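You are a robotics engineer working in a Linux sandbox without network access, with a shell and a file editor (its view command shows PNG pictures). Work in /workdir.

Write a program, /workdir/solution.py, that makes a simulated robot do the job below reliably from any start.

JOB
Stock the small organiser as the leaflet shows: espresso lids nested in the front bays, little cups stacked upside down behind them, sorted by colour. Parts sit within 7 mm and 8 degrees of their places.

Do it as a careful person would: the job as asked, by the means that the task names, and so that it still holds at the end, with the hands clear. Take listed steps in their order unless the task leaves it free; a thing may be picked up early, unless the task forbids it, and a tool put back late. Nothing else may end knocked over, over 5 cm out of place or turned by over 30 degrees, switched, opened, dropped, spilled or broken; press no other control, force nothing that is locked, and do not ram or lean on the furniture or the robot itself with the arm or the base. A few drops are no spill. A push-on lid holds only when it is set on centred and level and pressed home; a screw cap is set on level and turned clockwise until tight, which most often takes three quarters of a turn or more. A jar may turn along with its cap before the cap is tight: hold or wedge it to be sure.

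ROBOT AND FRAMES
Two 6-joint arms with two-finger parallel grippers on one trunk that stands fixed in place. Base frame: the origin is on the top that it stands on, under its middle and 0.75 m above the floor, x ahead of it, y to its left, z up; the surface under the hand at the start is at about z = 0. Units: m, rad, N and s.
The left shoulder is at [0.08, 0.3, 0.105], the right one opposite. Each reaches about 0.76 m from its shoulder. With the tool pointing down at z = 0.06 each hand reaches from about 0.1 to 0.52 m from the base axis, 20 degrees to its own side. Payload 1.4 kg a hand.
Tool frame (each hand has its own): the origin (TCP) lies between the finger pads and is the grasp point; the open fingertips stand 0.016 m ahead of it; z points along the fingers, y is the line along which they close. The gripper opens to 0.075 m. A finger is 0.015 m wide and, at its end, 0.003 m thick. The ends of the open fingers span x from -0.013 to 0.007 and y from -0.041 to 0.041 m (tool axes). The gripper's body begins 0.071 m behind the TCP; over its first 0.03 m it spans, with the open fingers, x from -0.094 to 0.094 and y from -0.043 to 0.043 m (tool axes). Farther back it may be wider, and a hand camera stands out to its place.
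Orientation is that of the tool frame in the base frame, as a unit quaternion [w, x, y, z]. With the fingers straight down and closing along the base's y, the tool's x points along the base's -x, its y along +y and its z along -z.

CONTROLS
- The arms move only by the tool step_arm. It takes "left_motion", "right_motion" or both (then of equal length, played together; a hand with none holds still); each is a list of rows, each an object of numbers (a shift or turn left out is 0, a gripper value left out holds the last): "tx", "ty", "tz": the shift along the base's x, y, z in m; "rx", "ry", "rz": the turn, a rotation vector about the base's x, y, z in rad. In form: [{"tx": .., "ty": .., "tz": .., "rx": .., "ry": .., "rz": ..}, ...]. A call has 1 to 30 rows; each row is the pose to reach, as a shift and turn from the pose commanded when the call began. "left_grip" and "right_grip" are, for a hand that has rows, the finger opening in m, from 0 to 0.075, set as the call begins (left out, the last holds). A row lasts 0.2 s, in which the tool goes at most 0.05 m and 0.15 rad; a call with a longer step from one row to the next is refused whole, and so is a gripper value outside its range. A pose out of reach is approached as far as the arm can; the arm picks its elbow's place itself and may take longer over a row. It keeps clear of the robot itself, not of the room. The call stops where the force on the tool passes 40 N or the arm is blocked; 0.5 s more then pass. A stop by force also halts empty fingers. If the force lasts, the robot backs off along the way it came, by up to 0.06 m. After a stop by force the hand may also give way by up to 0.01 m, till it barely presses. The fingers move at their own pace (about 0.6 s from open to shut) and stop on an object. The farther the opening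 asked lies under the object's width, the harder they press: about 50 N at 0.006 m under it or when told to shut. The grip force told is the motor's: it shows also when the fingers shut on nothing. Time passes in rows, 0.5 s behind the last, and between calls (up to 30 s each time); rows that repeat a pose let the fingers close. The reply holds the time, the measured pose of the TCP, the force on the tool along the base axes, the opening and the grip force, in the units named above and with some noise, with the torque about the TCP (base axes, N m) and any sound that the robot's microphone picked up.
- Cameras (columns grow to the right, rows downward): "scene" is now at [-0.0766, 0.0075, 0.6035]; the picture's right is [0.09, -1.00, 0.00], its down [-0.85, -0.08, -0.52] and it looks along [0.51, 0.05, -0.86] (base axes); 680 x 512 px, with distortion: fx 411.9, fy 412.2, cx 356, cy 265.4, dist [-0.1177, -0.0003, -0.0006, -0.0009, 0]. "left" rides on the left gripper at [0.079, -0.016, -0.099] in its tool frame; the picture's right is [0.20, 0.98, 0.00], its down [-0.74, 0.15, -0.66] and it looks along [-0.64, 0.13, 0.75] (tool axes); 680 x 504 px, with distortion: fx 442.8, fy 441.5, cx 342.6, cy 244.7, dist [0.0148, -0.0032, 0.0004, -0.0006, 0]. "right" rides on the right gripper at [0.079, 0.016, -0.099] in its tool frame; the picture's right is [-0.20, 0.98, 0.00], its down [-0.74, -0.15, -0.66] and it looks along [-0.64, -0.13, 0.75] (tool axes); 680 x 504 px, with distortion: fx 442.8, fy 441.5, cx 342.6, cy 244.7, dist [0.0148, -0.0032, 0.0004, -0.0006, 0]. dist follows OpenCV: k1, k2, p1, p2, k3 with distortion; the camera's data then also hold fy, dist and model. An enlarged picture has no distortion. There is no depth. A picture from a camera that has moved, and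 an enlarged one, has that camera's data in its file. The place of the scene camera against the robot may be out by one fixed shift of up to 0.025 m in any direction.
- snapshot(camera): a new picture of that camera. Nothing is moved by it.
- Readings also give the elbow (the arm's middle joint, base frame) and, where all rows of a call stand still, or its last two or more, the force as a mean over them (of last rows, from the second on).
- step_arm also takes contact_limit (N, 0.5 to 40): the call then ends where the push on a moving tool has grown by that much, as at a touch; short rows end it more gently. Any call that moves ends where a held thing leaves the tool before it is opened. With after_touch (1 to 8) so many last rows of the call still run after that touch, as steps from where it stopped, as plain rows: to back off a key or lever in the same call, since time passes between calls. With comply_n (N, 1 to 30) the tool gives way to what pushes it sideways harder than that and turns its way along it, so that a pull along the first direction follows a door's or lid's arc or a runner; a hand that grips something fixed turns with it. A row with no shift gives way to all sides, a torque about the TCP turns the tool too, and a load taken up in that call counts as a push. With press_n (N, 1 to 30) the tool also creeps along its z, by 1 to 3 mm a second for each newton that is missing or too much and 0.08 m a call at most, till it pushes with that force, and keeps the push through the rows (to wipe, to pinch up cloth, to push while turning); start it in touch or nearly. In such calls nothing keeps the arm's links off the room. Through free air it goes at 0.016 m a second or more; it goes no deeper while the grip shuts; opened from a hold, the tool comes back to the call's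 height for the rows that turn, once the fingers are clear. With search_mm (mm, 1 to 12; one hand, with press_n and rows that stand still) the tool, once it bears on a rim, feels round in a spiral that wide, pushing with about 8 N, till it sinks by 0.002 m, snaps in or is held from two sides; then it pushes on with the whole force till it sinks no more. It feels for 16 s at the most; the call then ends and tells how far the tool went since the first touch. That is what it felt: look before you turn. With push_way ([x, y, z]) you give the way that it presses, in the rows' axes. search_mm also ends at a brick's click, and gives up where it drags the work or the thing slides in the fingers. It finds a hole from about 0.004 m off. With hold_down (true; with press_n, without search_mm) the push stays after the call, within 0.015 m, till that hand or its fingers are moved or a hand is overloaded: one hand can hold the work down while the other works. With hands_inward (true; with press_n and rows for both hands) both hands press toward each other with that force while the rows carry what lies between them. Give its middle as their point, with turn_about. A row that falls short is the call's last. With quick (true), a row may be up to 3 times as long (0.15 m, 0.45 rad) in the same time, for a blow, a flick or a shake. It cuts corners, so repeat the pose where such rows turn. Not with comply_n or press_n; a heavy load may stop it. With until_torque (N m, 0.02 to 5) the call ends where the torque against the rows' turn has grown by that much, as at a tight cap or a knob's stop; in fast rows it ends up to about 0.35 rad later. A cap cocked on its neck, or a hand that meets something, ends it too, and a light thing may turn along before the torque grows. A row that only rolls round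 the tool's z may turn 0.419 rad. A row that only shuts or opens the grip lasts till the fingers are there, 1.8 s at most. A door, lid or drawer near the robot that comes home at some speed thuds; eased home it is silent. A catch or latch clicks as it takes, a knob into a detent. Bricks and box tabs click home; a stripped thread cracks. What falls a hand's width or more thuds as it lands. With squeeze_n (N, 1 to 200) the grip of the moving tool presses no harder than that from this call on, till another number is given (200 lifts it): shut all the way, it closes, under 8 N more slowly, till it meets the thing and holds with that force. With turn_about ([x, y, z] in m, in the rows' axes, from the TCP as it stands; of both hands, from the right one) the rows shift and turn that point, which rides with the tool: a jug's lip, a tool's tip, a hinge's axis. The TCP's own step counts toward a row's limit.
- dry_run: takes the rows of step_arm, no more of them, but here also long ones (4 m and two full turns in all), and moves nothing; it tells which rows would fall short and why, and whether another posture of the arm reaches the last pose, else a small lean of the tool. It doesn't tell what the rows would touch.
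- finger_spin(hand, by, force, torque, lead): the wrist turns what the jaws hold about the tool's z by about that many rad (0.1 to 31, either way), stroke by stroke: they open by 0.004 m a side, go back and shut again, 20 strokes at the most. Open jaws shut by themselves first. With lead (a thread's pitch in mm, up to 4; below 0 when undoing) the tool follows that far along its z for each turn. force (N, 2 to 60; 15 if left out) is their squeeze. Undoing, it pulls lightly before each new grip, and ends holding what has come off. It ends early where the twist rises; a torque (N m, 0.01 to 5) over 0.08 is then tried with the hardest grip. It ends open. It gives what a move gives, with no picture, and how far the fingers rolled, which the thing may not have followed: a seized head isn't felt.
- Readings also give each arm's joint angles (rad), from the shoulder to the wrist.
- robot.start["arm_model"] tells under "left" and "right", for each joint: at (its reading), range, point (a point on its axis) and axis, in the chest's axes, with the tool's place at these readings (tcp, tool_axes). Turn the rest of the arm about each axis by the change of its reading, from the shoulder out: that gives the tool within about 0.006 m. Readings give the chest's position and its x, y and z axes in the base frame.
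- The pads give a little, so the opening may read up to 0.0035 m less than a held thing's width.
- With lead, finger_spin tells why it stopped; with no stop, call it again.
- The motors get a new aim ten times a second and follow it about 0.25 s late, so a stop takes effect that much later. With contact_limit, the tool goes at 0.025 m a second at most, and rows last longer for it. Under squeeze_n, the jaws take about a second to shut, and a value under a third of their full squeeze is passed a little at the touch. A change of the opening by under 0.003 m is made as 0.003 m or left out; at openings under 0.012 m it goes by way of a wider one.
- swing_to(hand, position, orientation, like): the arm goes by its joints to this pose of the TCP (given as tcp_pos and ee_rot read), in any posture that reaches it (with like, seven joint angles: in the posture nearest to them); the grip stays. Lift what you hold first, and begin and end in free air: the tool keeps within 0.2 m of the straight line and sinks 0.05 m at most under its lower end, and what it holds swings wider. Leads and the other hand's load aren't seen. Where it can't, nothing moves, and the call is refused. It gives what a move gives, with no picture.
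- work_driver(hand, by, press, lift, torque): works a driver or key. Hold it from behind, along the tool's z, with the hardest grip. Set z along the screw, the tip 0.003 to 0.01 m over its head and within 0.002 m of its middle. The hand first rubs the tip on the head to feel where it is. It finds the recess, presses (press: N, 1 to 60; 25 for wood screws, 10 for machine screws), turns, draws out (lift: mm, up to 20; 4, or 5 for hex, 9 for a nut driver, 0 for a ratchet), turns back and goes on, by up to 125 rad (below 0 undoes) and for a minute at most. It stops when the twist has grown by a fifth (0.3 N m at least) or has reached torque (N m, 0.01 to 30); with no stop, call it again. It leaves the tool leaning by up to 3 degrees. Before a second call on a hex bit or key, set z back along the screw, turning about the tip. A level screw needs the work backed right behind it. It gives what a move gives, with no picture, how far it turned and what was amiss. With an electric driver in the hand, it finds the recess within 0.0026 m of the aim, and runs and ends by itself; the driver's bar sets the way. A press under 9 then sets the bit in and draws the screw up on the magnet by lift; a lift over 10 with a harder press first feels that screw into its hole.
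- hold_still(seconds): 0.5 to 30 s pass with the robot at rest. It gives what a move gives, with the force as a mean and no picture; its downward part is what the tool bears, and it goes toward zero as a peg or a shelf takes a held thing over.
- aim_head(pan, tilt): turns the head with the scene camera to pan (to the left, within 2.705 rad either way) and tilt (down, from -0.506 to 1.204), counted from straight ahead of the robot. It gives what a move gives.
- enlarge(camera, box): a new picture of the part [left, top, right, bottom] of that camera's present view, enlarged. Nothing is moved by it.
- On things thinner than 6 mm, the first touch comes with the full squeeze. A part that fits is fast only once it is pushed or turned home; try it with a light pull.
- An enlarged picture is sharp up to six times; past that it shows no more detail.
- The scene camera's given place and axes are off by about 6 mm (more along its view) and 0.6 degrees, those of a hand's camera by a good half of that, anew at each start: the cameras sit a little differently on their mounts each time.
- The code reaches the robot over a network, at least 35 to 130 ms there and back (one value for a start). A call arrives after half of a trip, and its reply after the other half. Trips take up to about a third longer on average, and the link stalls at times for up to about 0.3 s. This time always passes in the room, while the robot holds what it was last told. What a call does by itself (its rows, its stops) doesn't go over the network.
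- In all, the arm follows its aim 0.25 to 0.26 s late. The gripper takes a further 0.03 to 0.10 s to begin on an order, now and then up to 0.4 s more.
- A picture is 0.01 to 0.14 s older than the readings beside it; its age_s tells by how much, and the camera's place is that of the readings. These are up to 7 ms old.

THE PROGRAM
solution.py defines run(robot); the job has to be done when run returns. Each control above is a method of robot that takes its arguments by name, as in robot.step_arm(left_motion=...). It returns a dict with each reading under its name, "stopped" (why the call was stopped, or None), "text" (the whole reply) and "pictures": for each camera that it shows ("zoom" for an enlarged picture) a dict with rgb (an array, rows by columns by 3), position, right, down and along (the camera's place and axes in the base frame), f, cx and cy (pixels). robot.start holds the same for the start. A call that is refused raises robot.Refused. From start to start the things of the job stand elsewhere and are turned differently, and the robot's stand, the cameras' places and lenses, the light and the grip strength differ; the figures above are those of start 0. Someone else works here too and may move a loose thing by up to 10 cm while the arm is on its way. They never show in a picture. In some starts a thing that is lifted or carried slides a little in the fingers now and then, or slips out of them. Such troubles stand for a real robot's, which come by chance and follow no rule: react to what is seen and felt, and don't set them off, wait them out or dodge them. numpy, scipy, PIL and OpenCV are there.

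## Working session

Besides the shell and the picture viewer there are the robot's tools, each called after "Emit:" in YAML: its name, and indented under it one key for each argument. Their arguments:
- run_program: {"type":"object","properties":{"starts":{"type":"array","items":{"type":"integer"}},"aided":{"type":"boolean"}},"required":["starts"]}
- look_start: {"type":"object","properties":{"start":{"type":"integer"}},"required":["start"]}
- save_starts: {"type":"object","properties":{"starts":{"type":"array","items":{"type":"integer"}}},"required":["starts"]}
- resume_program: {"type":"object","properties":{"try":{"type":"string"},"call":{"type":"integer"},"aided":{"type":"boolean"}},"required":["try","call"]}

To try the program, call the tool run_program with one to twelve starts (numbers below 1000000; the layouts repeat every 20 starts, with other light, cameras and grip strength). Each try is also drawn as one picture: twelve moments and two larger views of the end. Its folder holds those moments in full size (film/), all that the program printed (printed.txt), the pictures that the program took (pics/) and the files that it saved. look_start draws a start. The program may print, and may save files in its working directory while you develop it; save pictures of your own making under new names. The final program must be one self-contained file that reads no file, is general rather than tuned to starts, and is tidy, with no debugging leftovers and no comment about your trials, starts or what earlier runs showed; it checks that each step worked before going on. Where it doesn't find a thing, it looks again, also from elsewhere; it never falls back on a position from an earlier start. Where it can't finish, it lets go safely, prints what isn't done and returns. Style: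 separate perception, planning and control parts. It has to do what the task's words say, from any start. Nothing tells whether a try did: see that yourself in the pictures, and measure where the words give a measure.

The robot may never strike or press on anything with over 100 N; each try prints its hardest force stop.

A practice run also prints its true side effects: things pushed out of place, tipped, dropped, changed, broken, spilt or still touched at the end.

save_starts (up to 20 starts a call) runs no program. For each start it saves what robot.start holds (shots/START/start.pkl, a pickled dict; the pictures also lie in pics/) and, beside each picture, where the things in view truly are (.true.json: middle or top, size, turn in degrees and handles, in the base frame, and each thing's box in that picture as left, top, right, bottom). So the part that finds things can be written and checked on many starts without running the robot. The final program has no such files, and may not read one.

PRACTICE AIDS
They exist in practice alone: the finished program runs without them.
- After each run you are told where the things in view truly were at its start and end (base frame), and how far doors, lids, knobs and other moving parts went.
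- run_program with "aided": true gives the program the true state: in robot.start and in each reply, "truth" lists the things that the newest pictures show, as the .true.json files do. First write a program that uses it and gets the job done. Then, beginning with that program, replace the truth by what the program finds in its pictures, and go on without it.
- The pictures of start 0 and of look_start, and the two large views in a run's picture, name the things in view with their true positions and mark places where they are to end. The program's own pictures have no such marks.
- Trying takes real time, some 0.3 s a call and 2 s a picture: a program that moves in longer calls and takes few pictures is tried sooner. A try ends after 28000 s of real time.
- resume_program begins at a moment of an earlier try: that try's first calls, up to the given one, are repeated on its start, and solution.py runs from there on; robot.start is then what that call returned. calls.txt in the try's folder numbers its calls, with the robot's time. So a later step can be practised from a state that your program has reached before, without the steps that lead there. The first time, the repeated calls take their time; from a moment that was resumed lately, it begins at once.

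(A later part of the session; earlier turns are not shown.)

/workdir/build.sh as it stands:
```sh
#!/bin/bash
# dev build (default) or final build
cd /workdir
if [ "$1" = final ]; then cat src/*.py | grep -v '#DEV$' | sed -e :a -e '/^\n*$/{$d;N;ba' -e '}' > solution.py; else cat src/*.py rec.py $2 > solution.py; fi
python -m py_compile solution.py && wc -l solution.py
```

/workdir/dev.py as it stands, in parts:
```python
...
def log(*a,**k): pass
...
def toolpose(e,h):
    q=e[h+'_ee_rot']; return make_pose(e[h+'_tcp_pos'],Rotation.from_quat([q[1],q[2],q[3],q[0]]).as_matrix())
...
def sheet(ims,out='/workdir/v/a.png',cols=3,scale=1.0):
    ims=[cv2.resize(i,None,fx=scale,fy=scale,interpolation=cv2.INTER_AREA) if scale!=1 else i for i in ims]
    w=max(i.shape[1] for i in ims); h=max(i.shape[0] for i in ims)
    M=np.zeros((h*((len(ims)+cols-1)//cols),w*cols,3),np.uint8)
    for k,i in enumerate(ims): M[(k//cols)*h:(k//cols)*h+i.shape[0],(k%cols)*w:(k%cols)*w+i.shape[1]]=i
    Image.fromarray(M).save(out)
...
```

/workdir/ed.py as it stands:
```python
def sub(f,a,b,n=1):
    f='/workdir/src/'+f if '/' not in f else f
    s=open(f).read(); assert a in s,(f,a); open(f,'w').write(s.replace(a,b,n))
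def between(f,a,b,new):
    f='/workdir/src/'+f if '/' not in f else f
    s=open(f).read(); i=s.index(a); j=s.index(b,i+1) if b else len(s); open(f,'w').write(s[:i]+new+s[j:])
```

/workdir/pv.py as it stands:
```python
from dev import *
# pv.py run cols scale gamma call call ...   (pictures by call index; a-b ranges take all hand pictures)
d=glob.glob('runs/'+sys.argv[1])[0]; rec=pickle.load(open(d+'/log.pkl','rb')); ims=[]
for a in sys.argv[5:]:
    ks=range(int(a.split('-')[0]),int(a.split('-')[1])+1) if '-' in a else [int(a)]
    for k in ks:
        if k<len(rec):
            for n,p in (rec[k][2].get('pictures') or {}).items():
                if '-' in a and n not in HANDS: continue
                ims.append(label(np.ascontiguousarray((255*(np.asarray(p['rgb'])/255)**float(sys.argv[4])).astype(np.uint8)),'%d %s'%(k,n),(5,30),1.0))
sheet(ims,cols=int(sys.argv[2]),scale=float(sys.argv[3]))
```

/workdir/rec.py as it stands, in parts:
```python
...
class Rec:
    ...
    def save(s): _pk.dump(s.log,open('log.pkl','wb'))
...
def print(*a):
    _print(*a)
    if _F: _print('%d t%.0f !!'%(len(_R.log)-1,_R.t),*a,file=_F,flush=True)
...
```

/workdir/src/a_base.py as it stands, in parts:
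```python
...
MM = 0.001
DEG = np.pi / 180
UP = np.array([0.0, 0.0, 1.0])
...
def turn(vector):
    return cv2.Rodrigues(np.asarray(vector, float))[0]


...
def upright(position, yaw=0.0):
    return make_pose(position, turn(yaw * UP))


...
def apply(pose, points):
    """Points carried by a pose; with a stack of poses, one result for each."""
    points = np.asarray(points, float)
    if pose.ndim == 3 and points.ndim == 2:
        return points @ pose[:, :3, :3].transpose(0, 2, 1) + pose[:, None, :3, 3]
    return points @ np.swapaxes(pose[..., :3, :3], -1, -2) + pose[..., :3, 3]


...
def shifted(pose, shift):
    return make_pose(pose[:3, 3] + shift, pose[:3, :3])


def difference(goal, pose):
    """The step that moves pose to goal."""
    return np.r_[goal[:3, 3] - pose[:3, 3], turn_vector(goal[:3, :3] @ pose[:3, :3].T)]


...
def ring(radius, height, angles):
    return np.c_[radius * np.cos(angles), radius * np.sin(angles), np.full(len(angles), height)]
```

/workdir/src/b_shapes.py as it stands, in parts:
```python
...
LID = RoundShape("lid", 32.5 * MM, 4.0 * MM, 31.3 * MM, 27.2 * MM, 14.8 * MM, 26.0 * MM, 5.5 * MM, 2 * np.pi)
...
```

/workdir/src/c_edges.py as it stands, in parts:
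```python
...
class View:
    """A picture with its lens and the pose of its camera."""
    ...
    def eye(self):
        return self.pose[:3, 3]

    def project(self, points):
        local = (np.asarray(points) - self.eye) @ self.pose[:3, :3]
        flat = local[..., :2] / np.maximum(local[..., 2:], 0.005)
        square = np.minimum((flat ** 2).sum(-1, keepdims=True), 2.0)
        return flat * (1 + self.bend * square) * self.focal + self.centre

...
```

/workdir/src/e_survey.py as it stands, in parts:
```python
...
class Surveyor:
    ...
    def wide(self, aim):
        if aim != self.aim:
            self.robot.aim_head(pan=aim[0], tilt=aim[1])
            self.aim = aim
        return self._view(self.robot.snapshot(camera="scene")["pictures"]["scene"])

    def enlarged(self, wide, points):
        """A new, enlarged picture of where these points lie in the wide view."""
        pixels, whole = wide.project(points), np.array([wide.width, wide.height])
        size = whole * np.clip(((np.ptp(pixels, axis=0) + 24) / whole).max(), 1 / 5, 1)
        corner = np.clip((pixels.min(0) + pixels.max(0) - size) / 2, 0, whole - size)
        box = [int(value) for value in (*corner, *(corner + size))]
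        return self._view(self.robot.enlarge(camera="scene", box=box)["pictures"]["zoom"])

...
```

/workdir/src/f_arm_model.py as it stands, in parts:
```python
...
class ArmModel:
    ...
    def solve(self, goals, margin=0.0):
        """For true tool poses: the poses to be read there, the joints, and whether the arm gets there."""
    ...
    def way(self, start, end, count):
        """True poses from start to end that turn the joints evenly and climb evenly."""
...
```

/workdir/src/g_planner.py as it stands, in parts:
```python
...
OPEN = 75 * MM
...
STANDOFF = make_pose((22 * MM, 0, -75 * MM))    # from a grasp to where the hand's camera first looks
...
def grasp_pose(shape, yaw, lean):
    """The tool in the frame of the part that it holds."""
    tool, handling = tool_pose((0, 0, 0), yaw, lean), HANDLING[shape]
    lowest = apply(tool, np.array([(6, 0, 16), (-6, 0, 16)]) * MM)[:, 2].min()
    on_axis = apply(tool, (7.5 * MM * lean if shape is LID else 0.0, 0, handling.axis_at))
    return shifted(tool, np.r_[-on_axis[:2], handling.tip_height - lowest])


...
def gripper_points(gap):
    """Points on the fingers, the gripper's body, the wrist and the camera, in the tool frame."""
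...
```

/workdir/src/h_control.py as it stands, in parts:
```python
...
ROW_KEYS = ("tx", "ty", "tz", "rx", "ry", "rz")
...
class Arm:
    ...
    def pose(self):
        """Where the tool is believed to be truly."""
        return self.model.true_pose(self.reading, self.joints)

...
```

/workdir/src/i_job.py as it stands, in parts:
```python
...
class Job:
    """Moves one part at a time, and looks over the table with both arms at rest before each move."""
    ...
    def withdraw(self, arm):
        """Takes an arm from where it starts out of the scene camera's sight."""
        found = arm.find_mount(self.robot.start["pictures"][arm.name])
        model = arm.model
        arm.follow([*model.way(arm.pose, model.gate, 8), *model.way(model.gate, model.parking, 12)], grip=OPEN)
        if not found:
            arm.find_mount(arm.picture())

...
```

```bash
cd /workdir; for s in 29 33 21 0; do echo == $s; grep -B7 '!!' runs/014_start$s/dev.txt | grep -v "TRUE\|survey\| mark mark" | cut -c1-150 | head -70; done
```

```text
== 29
64 t109 STOP gap 48.1/1.0 Fz 0.8 {'stop': 'stopped in row 1 (left hand): the held thing left the tool; the commanded pose is now the measured one'}
65 t110 grip [-0.3  1.6  2.7 -0.  -0.3  0.3] gap 48.1/1.6 Fz 0.0
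67 t111 held s0.70 v0.81 [ 2.1  0.9  0.2  0.4 -1.  -0.5] gap 48.1/1.2 Fz -0.9 mark 1
69 t115 held s0.80 v0.80 [-0.8 -0.2  0.5 -0.2 -0.  -0.8] gap 48.1/1.3 Fz 1.1 mark -1
69 t115 locate s0.71 v0.29 [12.   3.2  4.4  0.9 -0.3  0.2] {'again': False}
73 t119 held s0.72 v0.81 [ 0.5  0.2 -1.1 -0.   1.4  0.5] gap 48.1/1.4 Fz -0.1 mark 1
73 t119 locate s0.37 v0.15 [ 1.  -2.6 -0.8 -0.6  0.1  0.2] {'again': True}
73 t119 !! Trying again, because the organiser is not where it was.
== 33
22 t47 locate s0.71 v0.87 [ 2.8  1.9  3.8  0.4 -0.4  0.1] {'again': False}
25 t53 MOVE white cup at (0.468, -0.132) right lean 17 yaw 1 -> 25 BAY cost 1.3
28 t64 locate s0.76 v1.00 [ 0.3 -7.5 -3.6 -0.3 -0.9 -0. ] {'again': False}
31 t67 locate s0.12 v0.86 [ 0.6 -0.3  2.4 -0.3  0.3 -0. ] {'again': True}
31 t67 !! Trying again, because the white cup at (0.468, -0.132) is not there.
--
62 t118 MOVE white cup at (0.568, 0.289) left lean 31 yaw 64 -> 15 BAY cost 5.9
65 t128 locate s0.80 v1.00 [-3.6  8.5 -2.   0.6 -0.7  0.1] {'again': False}
69 t132 locate s0.75 v0.76 [-2.4 -3.1 -0.3  1.2 -0.   0. ] {'again': True}
70 t133 down [ -2.    2.3 -13.1  -0.3   0.5   0.6] gap 65.0/0.1 Fz 1.9
71 t135 down [ -3.5   0.3 -11.6  -0.2   1.4   0.3] gap 65.0/0.1 Fz 2.9
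71 t135 !! Trying again, because something is in the left hand's way.
--
75 t144 MOVE white cup at (0.568, 0.289) left lean 31 yaw 44 -> -5 BAY cost 7.3
78 t153 locate s0.70 v1.00 [ 2.   5.8 -2.3 -0.4 -0.1  0.1] {'again': False}
82 t156 locate s0.76 v0.74 [-3.7 -3.2  0.8 -0.2  0.2  0. ] {'again': True}
83 t157 down [ -2.    1.8 -25.1  -0.3   0.6   0.2] gap 64.8/0.1 Fz 6.6
84 t158 down [ -5.6   1.  -17.7  -0.2   1.6   0.4] gap 64.8/0.0 Fz 7.0
84 t158 !! Trying again, because something is in the left hand's way.
--
88 t168 MOVE white cup at (0.568, 0.289) left lean 31 yaw 33 -> -15 BAY cost 7.3
91 t177 locate s0.68 v1.00 [ 3.9  2.6 -2.5 -1.  -0.5  0.1] {'again': False}
93 t179 locate s0.70 v0.75 [-2.4 -1.1  1.1 -0.2 -0.2 -0. ] {'again': True}
94 t180 down [ -6.    3.6 -16.2   0.    1.3   0.7] gap 64.6/0.0 Fz 3.4
94 t180 !! Trying again, because something is in the left hand's way.
== 21
279 t472 MOVE black lid at (0.295, 0.272) left lean 17 yaw 76 -> -100 [130. -80.] cost 7.0
282 t489 locate s0.72 v1.00 [ 0.1  3.5 -0.4  0.6 -0.3 -0. ] {'again': False}
284 t491 locate s0.63 v1.00 [-0.3 -0.6 -0.4  0.1 -0.   0. ] {'again': True}
285 t492 down [ -4.8  -4.4 -18.5  -1.3   1.8  -1.1] gap 74.6/0.1 Fz 10.8
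285 t492 !! Trying again, because something is in the left hand's way.
--
398 t668 MOVE white lid at (0.182, 0.283) left lean -10 yaw -71 -> 5 [130. 120.] cost 22.7
401 t684 locate s0.72 v1.00 [ 0.8  0.4  0.5 -0.7 -1.4  0. ] {'again': False}
402 t685 STOP gap 75.0/0.0 Fz -0.7 {'stop': None}
403 t686 STOP gap 75.0/0.1 Fz 0.1 {'stop': None}
404 t687 STOP gap 75.0/0.1 Fz -0.1 {'stop': None}
405 t688 STOP gap 75.0/0.2 Fz 1.2 {'stop': None}
405 t688 !! Trying again, because the left arm does not get to where it should.
--
407 t693 MOVE white lid at (0.182, 0.283) left lean -10 yaw -71 -> -80 [270. 240.] cost 26.8
410 t710 locate s0.72 v1.00 [ 0.7  0.4  0.3 -0.3 -1.5  0.1] {'again': False}
411 t711 STOP gap 75.0/0.1 Fz 0.8 {'stop': None}
412 t712 STOP gap 75.0/0.1 Fz 0.0 {'stop': None}
413 t712 STOP gap 75.0/0.1 Fz 0.1 {'stop': None}
414 t713 STOP gap 75.0/0.0 Fz -0.8 {'stop': None}
414 t713 !! Trying again, because the left arm does not get to where it should.
--
417 t720 MOVE white lid at (0.182, 0.283) left lean -10 yaw 59 -> 10 [330. 200.] cost 30.2
420 t738 locate s0.68 v1.00 [-0.2  1.8 -0.2 -0.4  0.1 -0. ] {'again': False}
421 t739 STOP gap 75.0/0.2 Fz -0.5 {'stop': None}
422 t740 STOP gap 75.0/0.1 Fz -0.5 {'stop': None}
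423 t741 STOP gap 75.0/0.0 Fz 1.3 {'stop': None}
424 t741 STOP gap 75.0/0.1 Fz 0.4 {'stop': None}
424 t741 !! Trying again, because the left arm does not get to where it should.
--
427 t749 MOVE white lid at (0.182, 0.283) left lean -10 yaw -70 -> 5 [130. 120.] cost 31.8
430 t765 locate s0.72 v1.00 [ 0.8  0.9  0.7 -1.2 -0.8  0. ] {'again': False}
431 t767 STOP gap 75.0/0.0 Fz 0.6 {'stop': None}
432 t768 STOP gap 75.0/0.1 Fz 1.1 {'stop': None}
433 t768 STOP gap 75.0/0.1 Fz 0.2 {'stop': None}
434 t769 STOP gap 75.0/0.1 Fz 0.3 {'stop': None}
434 t769 !! Trying again, because the left arm does not get to where it should.
--
436 t774 MOVE white lid at (0.182, 0.283) left lean -10 yaw 58 -> 10 [330. 200.] cost 33.8
439 t790 locate s0.66 v1.00 [ 0.4  1.8 -0.9 -0.4  0.1 -0. ] {'again': False}
442 t792 locate s0.70 v1.00 [-1.2 -1.3  2.1 -0.6  0.1 -0. ] {'again': True}
443 t793 down [  0.   -0.3 -15.8  -0.2   0.7   0.1] gap 74.7/0.1 Fz 11.2
444 t795 down [  0.3   0.7 -13.5   0.6   0.6   0.1] gap 74.0/0.0 Fz 27.4
444 t795 !! Trying again, because something is in the left hand's way.
--
449 t805 MOVE white lid at (0.182, 0.283) left lean -10 yaw -71 -> 10 [130. -80.] cost 35.6
452 t821 locate s0.71 v1.00 [ 0.3  0.6  0.3 -0.4 -1.4  0.2] {'again': False}
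453 t823 STOP gap 75.0/0.0 Fz 0.2 {'stop': None}
454 t824 STOP gap 75.0/0.0 Fz 0.3 {'stop': None}
455 t824 STOP gap 75.0/0.1 Fz 0.7 {'stop': None}
456 t825 STOP gap 75.0/0.1 Fz -0.2 {'stop': None}
456 t825 !! Trying again, because the left arm does not get to where it should.
--
459 t832 MOVE white lid at (0.182, 0.283) left lean -10 yaw 59 -> 10 [330. 200.] cost 37.0
462 t849 locate s0.62 v1.00 [ 0.2  1.1  0.1 -0.7 -0.2 -0. ] {'again': False}
463 t850 STOP gap 75.0/0.0 Fz 0.2 {'stop': None}
464 t850 STOP gap 75.0/0.0 Fz -0.2 {'stop': None}
465 t851 STOP gap 75.0/0.1 Fz -0.3 {'stop': None}
466 t852 STOP gap 75.0/0.0 Fz 1.2 {'stop': None}
466 t852 !! Trying again, because the left arm does not get to where it should.
468 t860 !! Not done: 1 of the white lids not in place.
== 0
0 t0 mount s0.84 v1.00 [-1.8 -1.2  4.1 -0.  -0.   0.1]
2 t6 mount s0.82 v1.00 [-3.1 -1.5  4.2  0.3 -0.  -0.2]
13 t28 locate s0.75 v0.57 [-44.2 -37.7   6.8  -2.3  -0.3  -2.3] {'again': False}
15 t32 locate s0.73 v0.82 [-2.9 -0.5 -2.8  0.2  1.2  0. ] {'again': False}
18 t37 !! Trying again, because the organiser has been moved.
--
282 t514 MOVE black lid at (0.335, 0.295) left lean 17 yaw 93 -> 10 [130. 140.] cost 8.2
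285 t530 locate s0.72 v1.00 [-1.9  2.7  0.6  0.4 -0.4  0. ] {'again': False}
287 t532 locate s0.61 v1.00 [ 0.5 -0.6 -0.2 -0.1 -0.3  0. ] {'again': True}
288 t533 down [ -0.8   0.7 -22.5   0.1   1.    0.3] gap 74.2/0.1 Fz 12.9
288 t533 !! Trying again, because something is in the left hand's way.
--
315 t589 MOVE black lid at (0.130, 0.140) right lean 17 yaw 10 -> -4 BAY cost 3.1
317 t599 STOP gap 75.0/0.1 Fz 0.5 {'stop': None}
318 t600 STOP gap 75.0/0.1 Fz 0.7 {'stop': None}
319 t600 STOP gap 75.0/0.1 Fz 0.2 {'stop': None}
320 t601 STOP gap 75.0/0.1 Fz -0.3 {'stop': None}
320 t601 !! Trying again, because the right arm does not get to where it should.
```

```bash
cd /workdir; cat > /tmp/x.py <<'E'

def run(robot):
    global _R,_F
    _R=r=Rec(robot); _F=open('dev.txt','w')
    try:
        job=Job(r); job.withdraw(job.arms['left']); arm=job.arms['right']
        w=job.surveyor.wide((0.0,0.95)); C=w.pose[:3,:3]
        P=np.array([0.22,0.0,0.24]); s=P-w.eye; s/=np.linalg.norm(s); z=np.array([0,1.0,0]); z-=s*(z@s); z/=np.linalg.norm(z)
        for k,roll in enumerate((0,90,180,-90)):
            y=turn(z*roll*DEG)@s; R=np.c_[np.cross(y,z),y,z]; q=Rotation.from_matrix(R).as_quat()
            try: r.swing_to(hand='right',position=list(map(float,P)),orientation=[float(v) for v in (q[3],*q[:3])])
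            except r.Refused as e: print(roll,e); continue
            job.surveyor.enlarged(w,P+np.array([[0,0.03,0.06],[0,-0.2,0.06],[0,0.03,-0.06],[0,-0.2,-0.06]]))
    finally: r.save()
E
./build.sh dev /tmp/x.py
```

```text
1735 solution.py
```

Emit:
run_program:
  starts: [0]
  aided: true

```text
start 0: the program ran to its end; ended at 11 s after 10 calls; force stops 0; side effects: none; picture: runs/015_start0/film.png
truly, at the start (base frame, m): small organiser middle [0.332, 0.025, 0.033], turned -90.0 degrees; little paper cup middle [0.447, -0.138, 0.031], turned -115.0 degrees; little paper cup middle [0.437, 0.283, 0.031], turned -45.0 degrees; little paper cup middle [0.457, 0.183, 0.031], turned -66.0 degrees; little paper cup middle [0.462, -0.26, 0.031], turned 4.0 degrees; espresso lid middle [0.238, -0.161, 0.008], turned -60.0 degrees; espresso lid middle [0.332, -0.23, 0.008], turned 33.0 degrees; espresso lid middle [0.339, 0.283, 0.008], turned 116.0 degrees; espresso lid middle [0.247, 0.19, 0.008], turned -161.0 degrees; espresso lid middle [0.345, 0.189, 0.008], turned -130.0 degrees; espresso lid middle [0.226, 0.287, 0.008], turned -62.0 degrees; espresso lid middle [0.349, -0.138, 0.008], turned 36.0 degrees; cup lid middle [0.346, 0.387, 0.041], turned 120.0 degrees; cup lid middle [0.346, 0.387, 0.035], turned 30.0 degrees; paper cup middle [0.39, -0.42, 0.065], turned -70.0 degrees; paper cup middle [0.526, 0.388, 0.157], turned 157.0 degrees
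truly, at the end (base frame, m): small organiser middle [0.332, 0.025, 0.033], turned -90.0 degrees; little paper cup middle [0.447, -0.138, 0.031], turned -115.0 degrees; little paper cup middle [0.437, 0.283, 0.031], turned -45.0 degrees; little paper cup middle [0.457, 0.183, 0.031], turned -66.0 degrees; little paper cup middle [0.462, -0.26, 0.031], turned 4.0 degrees; espresso lid middle [0.238, -0.161, 0.008], turned -60.0 degrees; espresso lid middle [0.332, -0.23, 0.008], turned 33.0 degrees; espresso lid middle [0.339, 0.283, 0.008], turned 116.0 degrees; espresso lid middle [0.247, 0.19, 0.008], turned -161.0 degrees; espresso lid middle [0.345, 0.189, 0.008], turned -130.0 degrees; espresso lid middle [0.226, 0.287, 0.008], turned -62.0 degrees; espresso lid middle [0.349, -0.138, 0.008], turned 36.0 degrees; cup lid middle [0.346, 0.387, 0.041], turned 120.0 degrees; cup lid middle [0.346, 0.387, 0.035], turned 30.0 degrees; cup organiser middle [0.435, 0.458, 0.068], turned -90.0 degrees; cup lid middle [0.265, -0.325, 0.009], turned 10.0 degrees
0 it found no way there; nothing moved
-90 it found no way there; nothing moved
```

```bash
cd /workdir; cat > t17.py <<'E'
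from dev import *
rec=pickle.load(open(glob.glob('runs/015_start0')[0]+'/log.pkl','rb')); ims=[]
for n,a,e in rec:
    if n=='swing_to': T=toolpose(e,'right')
    if n=='enlarge':
        v=View(e['pictures']['zoom']); im=(255*(v.rgb/255)**0.5).astype(np.uint8).copy(); ims.append(im.copy())
        px=v.project(apply(T,gripper_points(0.075)))
        for p in px: cv2.circle(im,tuple(np.rint(p).astype(int)),1,(255,0,0),-1)
        for ax,c in zip(np.eye(3),((255,0,0),(0,255,0),(0,0,255))):
            p=v.project(apply(T,np.array([ax*0,ax*0.02]))).astype(int); cv2.line(im,tuple(p[0]),tuple(p[1]),c,2)
        ims.append(im)
sheet(ims,cols=2)
E
python t17.py
```

```text
(no output)
```

View /workdir/v/a.png

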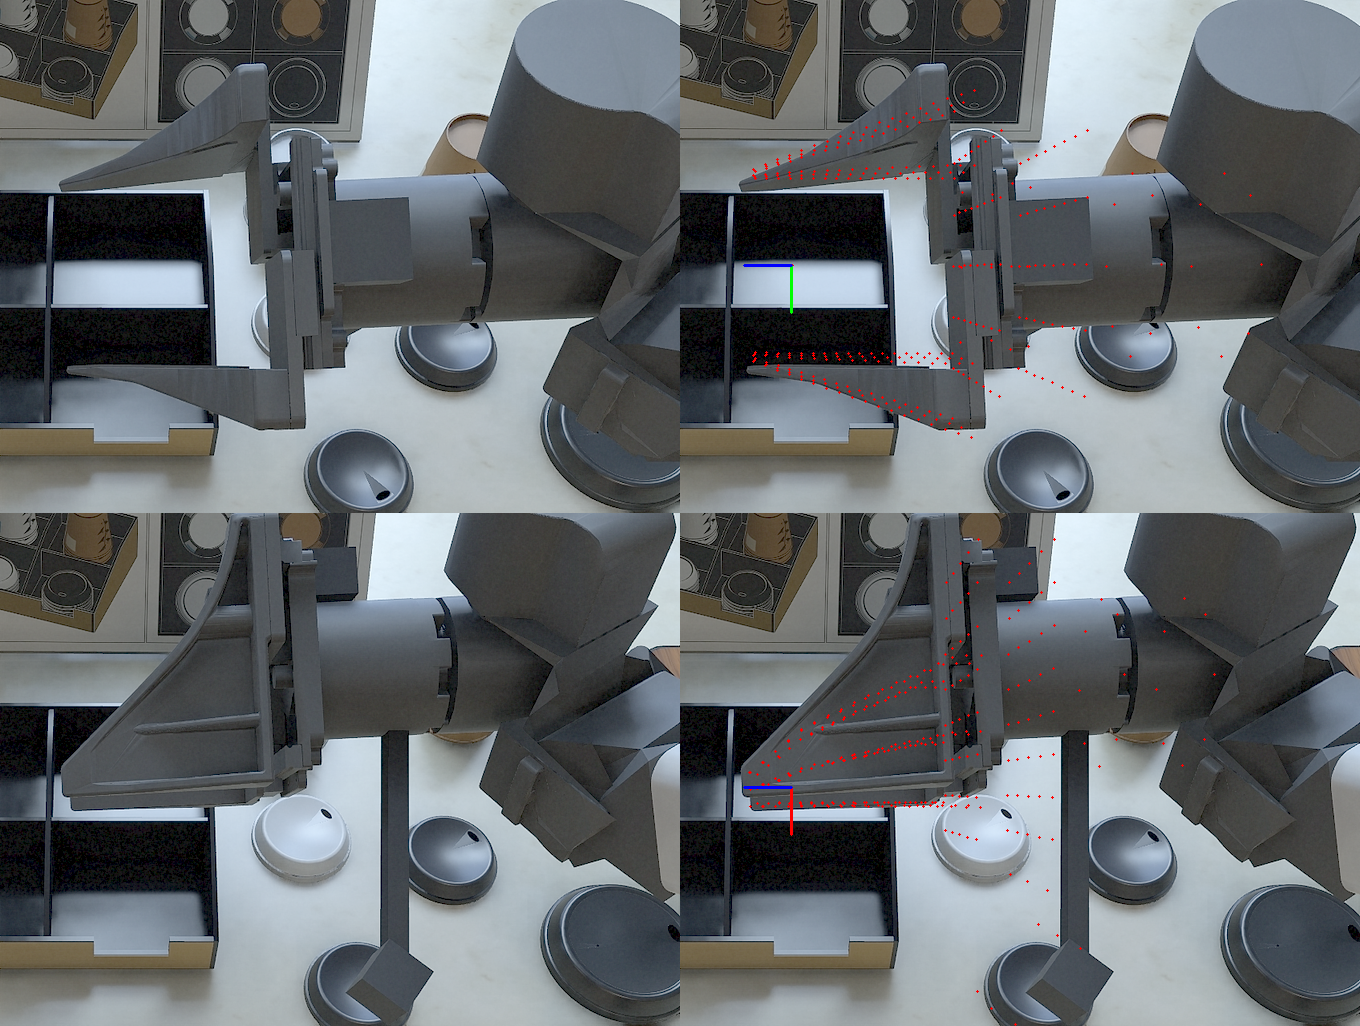

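```bash
cd /workdir; cat > t19.py <<'E'
from dev import *
import re
np.set_printoptions(precision=3)
for a in sys.argv[1:]:
    d,ks=a.split(':'); rec=pickle.load(open('runs/'+d+'/log.pkl','rb'))
    for k in map(int,ks.split(',')):
        n,ar,r=rec[k]; h='left' if 'left_motion' in ar else 'right'
        print(d,k,len(ar.get(h+'_motion',[])),[l for l in r['text'].split('\n') if not re.match('(left|right)_|time_s|chest|head pan',l)], r[h+'_tcp_pos'],r[h+'_joint angles'])
print(np.array(rec[0][2]['arm_model']['left']['range']).T)
E
python t19.py 014_start21:402,403,421,463 014_start0:317,318; for s in 29 33 21 0; do grep -c "'stop': None" runs/014_start$s/dev.txt; done
```

```text
014_start21 402 2 ["left hand out of reach, approached as far as the arm can: row 2 (row 2: the arm would meet the robot's body; short by 0.025 m and 0.0 rad)", "left joints allow a turn about the tool's z of: [0.0, -0.175]"] [0.1758, 0.2879, 0.0693] [0.539, -0.421, 0.0, 2.412, 1.237, 1.703, -0.672]
014_start21 403 1 ["left hand out of reach, approached as far as the arm can: row 1 (row 1: the arm would meet the robot's body; short by 0.028 m and 0.0 rad)", "left joints allow a turn about the tool's z of: [0.0, -0.175]"] [0.1758, 0.2877, 0.0692] [0.543, -0.421, 0.0, 2.412, 1.237, 1.705, -0.67]
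014_start21 421 2 ["left hand out of reach, approached as far as the arm can: row 1 (row 1: the arm would meet the robot's body; short by 0.023 m and 0.017 rad)", "left joints allow a turn about the tool's z of: [0.873, 0.0]"] [0.1705, 0.2915, 0.0874] [-0.33, -0.445, 0.0, 2.347, 1.335, 1.48, 0.714]
014_start21 463 2 ["left hand out of reach, approached as far as the arm can: row 1 (row 1: the arm would meet the robot's body; short by 0.016 m and 0.0 rad)", "left joints allow a turn about the tool's z of: [0.873, 0.0]"] [0.1722, 0.2936, 0.0815] [-0.339, -0.435, 0.0, 2.365, 1.306, 1.482, 0.709]
014_start0 317 8 ['right hand out of reach, approached as far as the arm can: row 8 (row 8: the arm would meet the other arm; short by 0.023 m and 0.0 rad)', "right joints allow a turn about the tool's z of: [0.698, 0.0]"] [0.0917, 0.1179, 0.1117] [1.524, 0.517, 0.0, 1.206, 1.297, 1.89, 1.278]
014_start0 318 1 ['right hand out of reach, approached as far as the arm can: row 1 (row 1: the arm would meet the other arm; short by 0.026 m and 0.017 rad)', "right joints allow a turn about the tool's z of: [0.698, 0.0]"] [0.0918, 0.1179, 0.1115] [1.524, 0.518, 0.0, 1.206, 1.297, 1.89, 1.276]
[[-2.583 -1.536  0.     0.035 -1.536  0.035 -2.059]
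 [ 3.019  2.059  0.     3.054  1.536  3.107  2.059]]
0
0
25
4
```

```bash
cd /workdir; cat > e.py <<'E'
from ed import *
between('g_planner.py','def gripper_points','def shortfall','''def gripper_points(gap):
    """Points on the wedge-shaped fingers, the gripper's body, the wrist and the camera, in the tool frame."""
    points = []
    for z in (16, 11, 6, 0, -6, -12, -18, -24, -30, -36, -43, -49, -58, -71):
        far, pad = np.interp(z, (-49, -45, -36, 0, 16), (-97, -78, -58, -21, -6)), gap / 2 / MM
        outer = pad + min(2.6 + 0.29 * (16 - z), 24)
        points += itertools.product(np.linspace(far, 7, 2 + int(-far / 22)), (-outer, -pad, pad, outer), (z,))
    points += itertools.product(np.linspace(-94, 7, 6), np.linspace(-43, 43, 5), (-71, -100))
    points += [(x, y, z) for x, z in ((94, -97), (102, -120), (62, -116), (30, -110)) for y in (-34, 0, 34)]
    points += [p for r, z in ((32, -130), (50, -165), (60, -200))
               for p in ring(r, z, np.arange(8) * np.pi / 4) + (-44, 0, 0)]
    return np.array(points) * MM


''')
E
python e.py; cat > /tmp/x.py <<'E'

def run(robot):
    global _R,_F
    _R=r=Rec(robot); _F=open('dev.txt','w')
    try:
        job=Job(r)
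        for a in job.arms.values(): job.withdraw(a)
        arm=job.arms['left']; out=[]
        print(arm.state['left_elbow'])
        lid=upright((0.176,0.293,0))
        for lean in (-30,-24,-17,-10,0):
            for yaw in range(-100,61,10):
                G=lid@grasp_pose(LID,yaw*DEG,lean*DEG)
                rd,j,ok=arm.model.solve(np.array([G,shifted(G,0.025*UP),G@STANDOFF]))
                if not ok[0]: continue
                poses=[*arm.model.way(arm.pose,arm.model.gate,4)[1:],shifted(G,0.09*UP),G@STANDOFF,shifted(G,0.025*UP),G]
                rows=[dict(zip(ROW_KEYS,map(float,difference(p,arm.reading)))) for p in poses]
                try: e=r.dry_run(left_motion=rows)
                except r.Refused as x: e={'text':'REFUSED '+str(x)}
                out.append((lean,yaw,ok,j[0],e))
        _pk.dump(out,open('dry.pkl','wb'))
    finally: r.save()
E
./build.sh dev /tmp/x.py
```

```text
1744 solution.py
```

Emit:
run_program:
  starts: [21]
  aided: true

```text
start 21: the program ran to its end; ended at 26 s after 89 calls; force stops 0; side effects: none; picture: runs/016_start21/film.png
truly, at the start (base frame, m): small organiser middle [0.282, 0.025, 0.033], turned -90.0 degrees; little paper cup middle [0.397, -0.138, 0.031], turned -115.0 degrees; little paper cup middle [0.387, 0.283, 0.031], turned -45.0 degrees; little paper cup middle [0.392, 0.187, 0.031], turned -65.0 degrees; little paper cup middle [0.391, -0.23, 0.031], turned 4.0 degrees; espresso lid middle [0.177, -0.14, 0.008], turned -70.0 degrees; espresso lid middle [0.282, -0.23, 0.008], turned 33.0 degrees; espresso lid middle [0.289, 0.283, 0.008], turned 116.0 degrees; espresso lid middle [0.187, 0.189, 0.008], turned -164.0 degrees; espresso lid middle [0.295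, 0.189, 0.008], turned -130.0 degrees; espresso lid middle [0.176, 0.293, 0.008], turned -56.0 degrees; espresso lid middle [0.299, -0.138, 0.008], turned 36.0 degrees; paper cup middle [0.34, -0.42, 0.065], turned -70.0 degrees; paper cup middle [0.476, 0.387, 0.157], turned 157.0 degrees; paper cup middle [0.476, 0.387, 0.173], turned 112.0 degrees; cup lid middle [0.296, 0.387, 0.041], turned 120.0 degrees
truly, at the end (base frame, m): small organiser middle [0.282, 0.025, 0.033], turned -90.0 degrees; little paper cup middle [0.397, -0.138, 0.031], turned -115.0 degrees; little paper cup middle [0.387, 0.283, 0.031], turned -45.0 degrees; little paper cup middle [0.392, 0.187, 0.031], turned -65.0 degrees; little paper cup middle [0.391, -0.23, 0.031], turned 4.0 degrees; espresso lid middle [0.177, -0.14, 0.008], turned -70.0 degrees; espresso lid middle [0.282, -0.23, 0.008], turned 33.0 degrees; espresso lid middle [0.289, 0.283, 0.008], turned 116.0 degrees; espresso lid middle [0.187, 0.189, 0.008], turned -164.0 degrees; espresso lid middle [0.295, 0.189, 0.008], turned -130.0 degrees; espresso lid middle [0.176, 0.293, 0.008], turned -56.0 degrees; espresso lid middle [0.299, -0.138, 0.008], turned 36.0 degrees; teaspoon middle [0.105, -0.5, 0.007], turned -82.0 degrees; mug middle [0.185, -0.595, 0.048], turned -110.0 degrees; sponge middle [-0.015, -0.47, 0.016]; cup lid middle [0.215, -0.45, 0.009], turned -60.0 degrees
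[0.0401, 0.2461, 0.3572]
```

```bash
cd /workdir; cat > t20.py <<'E'
from dev import *
import re
out=pickle.load(open(sorted(glob.glob('runs/*/dry.pkl'))[-1],'rb'))
print({k:v for k,v in out[0][-1].items() if k!='pictures'})
pts=gripper_points(OPEN)
for lean,yaw,ok,j,e in out:
    P=apply(upright((0.176,0.293,0))@grasp_pose(LID,yaw*DEG,lean*DEG),pts); d=np.linalg.norm(P[:,:2]-(0.08,0.3),axis=1)
    print(lean,yaw,ok*1,'lo %.0f hi %.0f'%(d[P[:,2]<0.13].min()/MM,d[P[:,2]>=0.13].min()/MM),'zmin %.0f'%(P[20:,2].min()/MM),re.findall(r'row (\d): (?:the arm would )?([a-z\' ]{4,22})[^)]*?short by ([\d.]+)',e['text']))
E
python t20.py | cut -c1-330
```

```text
{'stopped': None, 'text': "left hand would fall short: row 6, 7 (row 6: the arm would meet the robot's body; short by 0.048 m and 0.0 rad; no clear posture reaches the last pose from here; it does with the tool turned by [0.035, 0.227, 0.14] rad about the base axes)", 'left hand would fall short': "row 6, 7 (row 6: the arm would
-30 -100 [1 1 1] lo 39 hi 62 zmin 6 [('6', "meet the robot's body", '0.048')]
-30 -90 [1 1 1] lo 47 hi 64 zmin 6 [('6', "meet the robot's body", '0.014')]
-30 -80 [1 1 1] lo 53 hi 59 zmin 6 []
-30 -70 [1 1 1] lo 56 hi 55 zmin 6 []
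-30 -60 [1 1 1] lo 60 hi 52 zmin 6 []
-30 -50 [1 1 1] lo 64 hi 52 zmin 6 []
-30 -40 [1 1 1] lo 70 hi 55 zmin 6 []
-30 -30 [1 1 1] lo 77 hi 59 zmin 6 []
-30 -20 [1 1 1] lo 84 hi 65 zmin 6 []
-30 -10 [1 1 1] lo 91 hi 68 zmin 6 []
-30 0 [1 1 1] lo 92 hi 68 zmin 6 []
-30 10 [1 1 1] lo 85 hi 66 zmin 6 []
-30 20 [1 1 1] lo 78 hi 60 zmin 6 []
-30 30 [1 1 1] lo 72 hi 55 zmin 6 []
-30 40 [1 1 1] lo 65 hi 52 zmin 6 []
-30 50 [1 1 1] lo 60 hi 52 zmin 6 []
-30 60 [1 1 1] lo 57 hi 54 zmin 6 []
-24 -100 [1 1 1] lo 36 hi 64 zmin 9 [('6', "meet the robot's body", '0.052')]
-24 -90 [1 1 1] lo 44 hi 62 zmin 9 [('6', "meet the robot's body", '0.029')]
-24 -80 [1 1 1] lo 52 hi 62 zmin 9 []
-24 -70 [1 1 1] lo 56 hi 54 zmin 9 []
-24 -60 [1 1 1] lo 60 hi 47 zmin 9 []
-24 -50 [1 1 1] lo 65 hi 43 zmin 9 []
-24 -40 [1 1 1] lo 71 hi 42 zmin 9 [('7', "meet the robot's body", '0.007')]
-24 -30 [1 1 1] lo 77 hi 45 zmin 9 [('7', "meet the robot's body", '0.004')]
-24 -20 [1 1 1] lo 84 hi 50 zmin 9 [('7', "meet the robot's body", '0.005')]
-24 -10 [1 1 1] lo 91 hi 54 zmin 9 []
-24 0 [1 1 1] lo 92 hi 54 zmin 9 []
-24 10 [1 1 1] lo 85 hi 52 zmin 9 []
-24 20 [1 1 1] lo 79 hi 45 zmin 9 []
-24 30 [1 1 1] lo 72 hi 42 zmin 9 []
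-24 40 [1 1 1] lo 66 hi 42 zmin 9 []
-24 50 [1 1 1] lo 60 hi 46 zmin 9 []
-24 60 [1 1 1] lo 57 hi 53 zmin 9 []
-17 -100 [1 1 1] lo 34 hi 62 zmin 11 [('6', "meet the robot's body", '0.048')]
-17 -90 [1 1 1] lo 40 hi 63 zmin 11 [('6', "meet the robot's body", '0.041')]
-17 -80 [1 1 1] lo 48 hi 59 zmin 11 [('6', "meet the robot's body", '0.02')]
-17 -70 [1 1 1] lo 55 hi 56 zmin 11 []
-17 -60 [1 1 1] lo 60 hi 46 zmin 11 []
-17 -50 [1 1 1] lo 65 hi 36 zmin 11 [('7', "meet the robot's body", '0.019')]
-17 -40 [1 1 1] lo 71 hi 29 zmin 11 [('6', "meet the robot's body", '0.005')]
-17 -30 [1 1 1] lo 78 hi 28 zmin 11 [('6', "meet the robot's body", '0.004')]
-17 -20 [1 1 1] lo 85 hi 34 zmin 11 [('6', "meet the robot's body", '0.008')]
-17 -10 [1 1 1] lo 91 hi 37 zmin 11 [('6', "meet the robot's body", '0.006')]
-17 0 [1 1 1] lo 92 hi 37 zmin 11 [('7', "meet the robot's body", '0.016')]
-17 10 [1 1 1] lo 86 hi 35 zmin 11 []
-17 20 [1 1 1] lo 79 hi 28 zmin 11 []
-17 30 [1 1 1] lo 72 hi 28 zmin 11 []
-17 40 [1 1 1] lo 66 hi 34 zmin 11 []
-17 50 [1 1 1] lo 61 hi 44 zmin 11 []
-17 60 [1 1 1] lo 56 hi 55 zmin 11 []
-10 -100 [1 1 1] lo 34 hi 60 zmin 12 [('6', "meet the robot's body", '0.053')]
-10 -90 [1 1 1] lo 36 hi 62 zmin 12 [('6', "meet the robot's body", '0.046')]
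-10 -80 [1 1 1] lo 43 hi 61 zmin 12 [('6', "meet the robot's body", '0.046')]
-10 -70 [1 1 1] lo 51 hi 54 zmin 12 [('6', "meet the robot's body", '0.033')]
-10 -60 [1 1 1] lo 50 hi 48 zmin 12 []
-10 -50 [1 1 1] lo 36 hi 37 zmin 12 [('6', "meet the robot's body", '0.003')]
-10 -40 [1 1 1] lo 23 hi 22 zmin 12 [('6', "meet the robot's body", '0.023')]
-10 -30 [1 1 1] lo 15 hi 12 zmin 12 [('6', "meet the robot's body", '0.028')]
-10 -20 [1 1 1] lo 20 hi 16 zmin 12 [('6', "meet the robot's body", '0.032')]
-10 -10 [1 1 1] lo 24 hi 20 zmin 12 [('6', "meet the robot's body", '0.04')]
-10 0 [1 1 1] lo 23 hi 19 zmin 12 [('6', "meet the robot's body", '0.02')]
-10 10 [1 1 1] lo 22 hi 18 zmin 12 [('7', "meet the robot's body", '0.008')]
-10 20 [1 1 1] lo 15 hi 11 zmin 12 []
-10 30 [1 1 1] lo 21 hi 20 zmin 12 []
-10 40 [1 1 1] lo 33 hi 34 zmin 12 []
-10 50 [1 1 1] lo 48 hi 47 zmin 12 []
-10 60 [1 1 1] lo 53 hi 53 zmin 12 [('6', "meet the robot's body", '0.036')]
0 -100 [1 1 1] lo 34 hi 49 zmin 10 [('5', "meet the robot's body", '0.011')]
0 -90 [1 1 1] lo 34 hi 54 zmin 10 [('5', "meet the robot's body", '0.007')]
0 -80 [1 1 1] lo 36 hi 57 zmin 10 [('5', "meet the robot's body", '0.012')]
0 -70 [1 1 1] lo 42 hi 58 zmin 10 [('5', "meet the robot's body", '0.013')]
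0 -60 [1 1 1] lo 50 hi 46 zmin 10 [('5', "meet the robot's body", '0.01')]
0 -50 [1 1 1] lo 44 hi 35 zmin 10 [('5', "meet the robot's body", '0.006')]
0 -40 [1 1 1] lo 27 hi 28 zmin 10 [('6', "meet the robot's body", '0.04')]
0 -30 [1 1 1] lo 11 hi 17 zmin 10 [('6', "meet the robot's body", '0.053')]
0 -20 [1 1 1] lo 8 hi 12 zmin 10 [('5', "meet the robot's body", '0.014')]
0 -10 [1 1 1] lo 10 hi 12 zmin 10 [('5', "meet the robot's body", '0.02')]
0 0 [1 1 1] lo 7 hi 9 zmin 10 [('5', "meet the robot's body", '0.006')]
0 10 [1 1 1] lo 10 hi 14 zmin 10 [('6', "meet the robot's body", '0.021')]
0 20 [1 1 1] lo 8 hi 15 zmin 10 [('7', "meet the robot's body", '0.006')]
0 30 [1 1 1] lo 25 hi 27 zmin 10 []
0 40 [1 1 1] lo 41 hi 34 zmin 10 [('5', "meet the robot's body", '0.007')]
0 50 [1 1 1] lo 51 hi 44 zmin 10 [('5', "meet the robot's body", '0.012')]
0 60 [1 1 1] lo 43 hi 56 zmin 10 [('5', "meet the robot's body", '0.015')]
```

```bash
cd /workdir; cat > t21.py <<'E'
import re,sys,glob,numpy as np
np.set_printoptions(precision=1,suppress=True,linewidth=200)
R={}
for f in sorted(sum([glob.glob('runs/'+a+'*/dev.txt') for a in sys.argv[1:]],[])):
    shape=None; phase=None; last=None
    for l in open(f):
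        w=l.split()
        if len(w)<3: continue
        tag=w[2]; v=re.search(r'\[([^\]]*)\]',l); s=re.search(r's(\d\.\d\d) v(\d\.\d\d)',l)
        v=np.array(v.group(1).split(),float) if v and tag not in('MOVE','survey') and w[0]!='TRUE' else None
        if tag=='MOVE': shape=w[4]; phase='pick'
        if tag=='grip': R.setdefault((shape,'at grip'),[]).append(np.r_[0,0,last]); phase='carry'; n=0
        if tag=='open': R.setdefault((shape,'at open'),[]).append(np.r_[0,0,last]); phase='seat'
        if tag.startswith('down'): last=v
        if s and shape:
            key=tag+(' again' if 'True' in l else '')+' '+phase
            if tag=='held': key+=' first' if n==0 else ''; n+=1
            R.setdefault((shape,key),[]).append(np.r_[float(s.group(1))*100,float(s.group(2))*100,v if v is not None else np.zeros(6)])
        if tag in('grip','open'): R.setdefault((shape,tag),[]).append(np.r_[0,0,v])
for k in sorted(R):
    a=np.array(R[k]); print('%-28s n%3d'%(' '.join(k),len(a)),'s',np.percentile(a[:,0],(0,10,50)).round(),'v',np.percentile(a[:,1],(0,50)).round(),'mean',a[:,2:].mean(0),'max',np.abs(a[:,2:]).max(0))
E
python t21.py 014; python pv.py 014_start29 3 0.7 0.7 69 73 76; grep -h "SEAT" runs/014*/dev.txt | awk '{$1="";$2="";print}' | head -14
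```

```text
cup SEAT seat                n 16 s [78. 80. 88.] v [100. 100.] mean [-2.6 -1.3 -0.1 -0.3  0.7  0.3] max [5.4 4.8 0.8 2.3 2.2 3. ]
cup at grip                  n 18 s [0. 0. 0.] v [0. 0.] mean [-0.  -0.1  0.3  0.  -0.  -0.1] max [1.7 2.2 3.5 0.2 0.5 0.4]
cup at open                  n 18 s [0. 0. 0.] v [0. 0.] mean [-0.2  0.1 -0.4  0.1  0.1 -0. ] max [1.2 1.2 1.6 0.4 0.6 0.2]
cup grip                     n 18 s [0. 0. 0.] v [0. 0.] mean [ 0.1 -0.   1.2 -0.1 -0.  -0. ] max [1.7 2.6 2.7 0.2 0.5 0.5]
cup held carry               n 36 s [63. 72. 78.] v [75. 78.] mean [-0.   0.   0.1  0.1  0.  -0. ] max [2.1 1.9 1.4 1.8 1.4 1.5]
cup held carry first         n 18 s [66. 69. 78.] v [75. 78.] mean [ 1.1 -0.1  0.3 -0.1 -0.3 -0.2] max [3.  2.3 1.9 2.2 1.6 5.3]
cup held pick                n  1 s [71. 71. 71.] v [81. 81.] mean [ 0.4 -1.6 -0.3 -1.7 -0.8 -0.6] max [0.4 1.6 0.3 1.7 0.8 0.6]
cup locate again carry       n 17 s [37. 63. 83.] v [11. 22.] mean [ 0.4 -0.1  0.6 -0.1  0.2  0. ] max [1.5 2.6 1.9 0.6 0.5 0.3]
cup locate again pick        n 22 s [12. 71. 78.] v [73. 86.] mean [-0.9 -0.7  1.1  0.1 -0.   0. ] max [3.7 3.7 3.  1.2 1.1 0. ]
cup locate again seat        n 16 s [58. 61. 69.] v [25. 51.] mean [ 0.4  0.1 -0.1  0.   0.1 -0.1] max [2.4 1.8 1.2 0.3 0.4 0.7]
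cup locate carry             n 17 s [63. 65. 72.] v [19. 34.] mean [ 0.1 -0.1  1.3 -0.   0.2  0.1] max [12.   4.1  4.4  0.9  0.5  0.8]
cup locate pick              n 22 s [68. 71. 79.] v [100. 100.] mean [ 0.1  0.7 -2.3  0.1 -0.   0. ] max [4.8 8.9 6.4 1.6 0.9 0.1]
cup open                     n 18 s [0. 0. 0.] v [0. 0.] mean [-0.   0.2 -0.1  0.1  0.   0. ] max [1.  1.  2.1 0.5 0.4 0.4]
lid SEAT seat                n 27 s [59. 79. 83.] v [100. 100.] mean [-0.5  0.  -0.9 -0.   0.1  0.3] max [5.1 1.3 5.2 1.8 1.  3. ]
lid at grip                  n 44 s [0. 0. 0.] v [0. 0.] mean [-0.2  0.  -1.2 -0.   0.1 -0. ] max [1.3 2.2 3.5 0.9 0.4 0.5]
lid at open                  n 44 s [0. 0. 0.] v [0. 0.] mean [ 0.1 -0.1 -0.1  0.  -0.  -0. ] max [1.8 1.4 1.6 0.5 0.4 0.5]
lid grip                     n 44 s [0. 0. 0.] v [0. 0.] mean [-0.2  0.  -1.  -0.   0.1  0. ] max [1.9 1.7 3.5 0.5 0.7 0.6]
lid held carry               n 71 s [69. 72. 78.] v [83. 87.] mean [-0.2  0.   0.2  0.   0.2 -0.3] max [2.3 2.6 2.9 2.4 2.4 8.7]
lid held carry first         n 44 s [56. 67. 77.] v [85. 87.] mean [-0.  -0.   0.4 -0.   0.3 -0.4] max [ 1.9  1.6  1.9  1.8  2.5 10.1]
lid locate again carry       n 27 s [69. 73. 77.] v [19. 23.] mean [-0.1  0.3 -0.1 -0.  -0.1  0. ] max [2.2 1.6 0.8 0.3 0.4 0.4]
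lid locate again pick        n 47 s [50. 63. 77.] v [100. 100.] mean [0.2 0.1 0.6 0.1 0.1 0. ] max [3.4 3.6 4.  0.9 1.5 0. ]
lid locate again seat        n 27 s [71. 73. 76.] v [41. 47.] mean [-0.4 -0.3  0.3 -0.1 -0.1  0. ] max [1.5 1.9 1.2 0.4 0.3 0.3]
lid locate carry             n 27 s [70. 72. 76.] v [29. 41.] mean [-0.1 -0.3  1.1 -0.1 -0.1 -0.1] max [4.5 2.6 4.4 0.5 0.4 0.8]
lid locate pick              n 53 s [60. 64. 77.] v [100. 100.] mean [-0.3  0.2 -1.1 -0.  -0.1  0. ] max [4.7 5.2 5.6 1.5 2.  0.2]
lid open                     n 44 s [0. 0. 0.] v [0. 0.] mean [ 0.1 -0.   0.4  0.  -0.  -0. ] max [2.4 2.1 2.9 1.  0.5 0.6]
  SEAT s0.90 v1.00 [ 0.2 -1.7 0.2 0.4 -0.4 -0. ] mark 0
  SEAT s0.88 v1.00 [ 0.6 -1.1 -0.4 0.1 -0.6 0. ] mark 0
  SEAT s0.88 v1.00 [-2.4 1. -0.7 0.4 1.2 0. ] mark None
  SEAT s0.84 v1.00 [-5. -4.8 -0.4 -1.4 1.5 -2. ] mark -2
  SEAT s0.59 v1.00 [ 1.5 0.8 -1.7 -0. -0.3 1. ] mark 1
  SEAT s0.70 v1.00 [ 5.1 0. -5.2 1.8 -1. -3. ] mark -3
  SEAT s0.80 v1.00 [ 0.4 0.9 -1.9 -0.8 -0. -1. ] mark -1
  SEAT s0.82 v1.00 [ 0.9 0.5 -3.1 -0.7 -0.3 1. ] mark 1
  SEAT s0.88 v1.00 [-0.8 0.4 0.8 -0.2 -0.3 0. ] mark 0
  SEAT s0.89 v1.00 [-1. -0.8 0.2 -0.5 0.8 3. ] mark 3
  SEAT s0.85 v1.00 [-1.3 -0.6 -0.3 -0.1 0.1 -0. ] mark 0
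  SEAT s0.91 v1.00 [-0.8 -2.3 0.8 0.4 -0.6 -0. ] mark 0
  SEAT s0.93 v1.00 [-0.3 -0.9 -0.1 0.1 -0.8 1. ] mark 1
  SEAT s0.85 v1.00 [-4.1 1.4 -0.5 0.9 2.2 0. ] mark None
```

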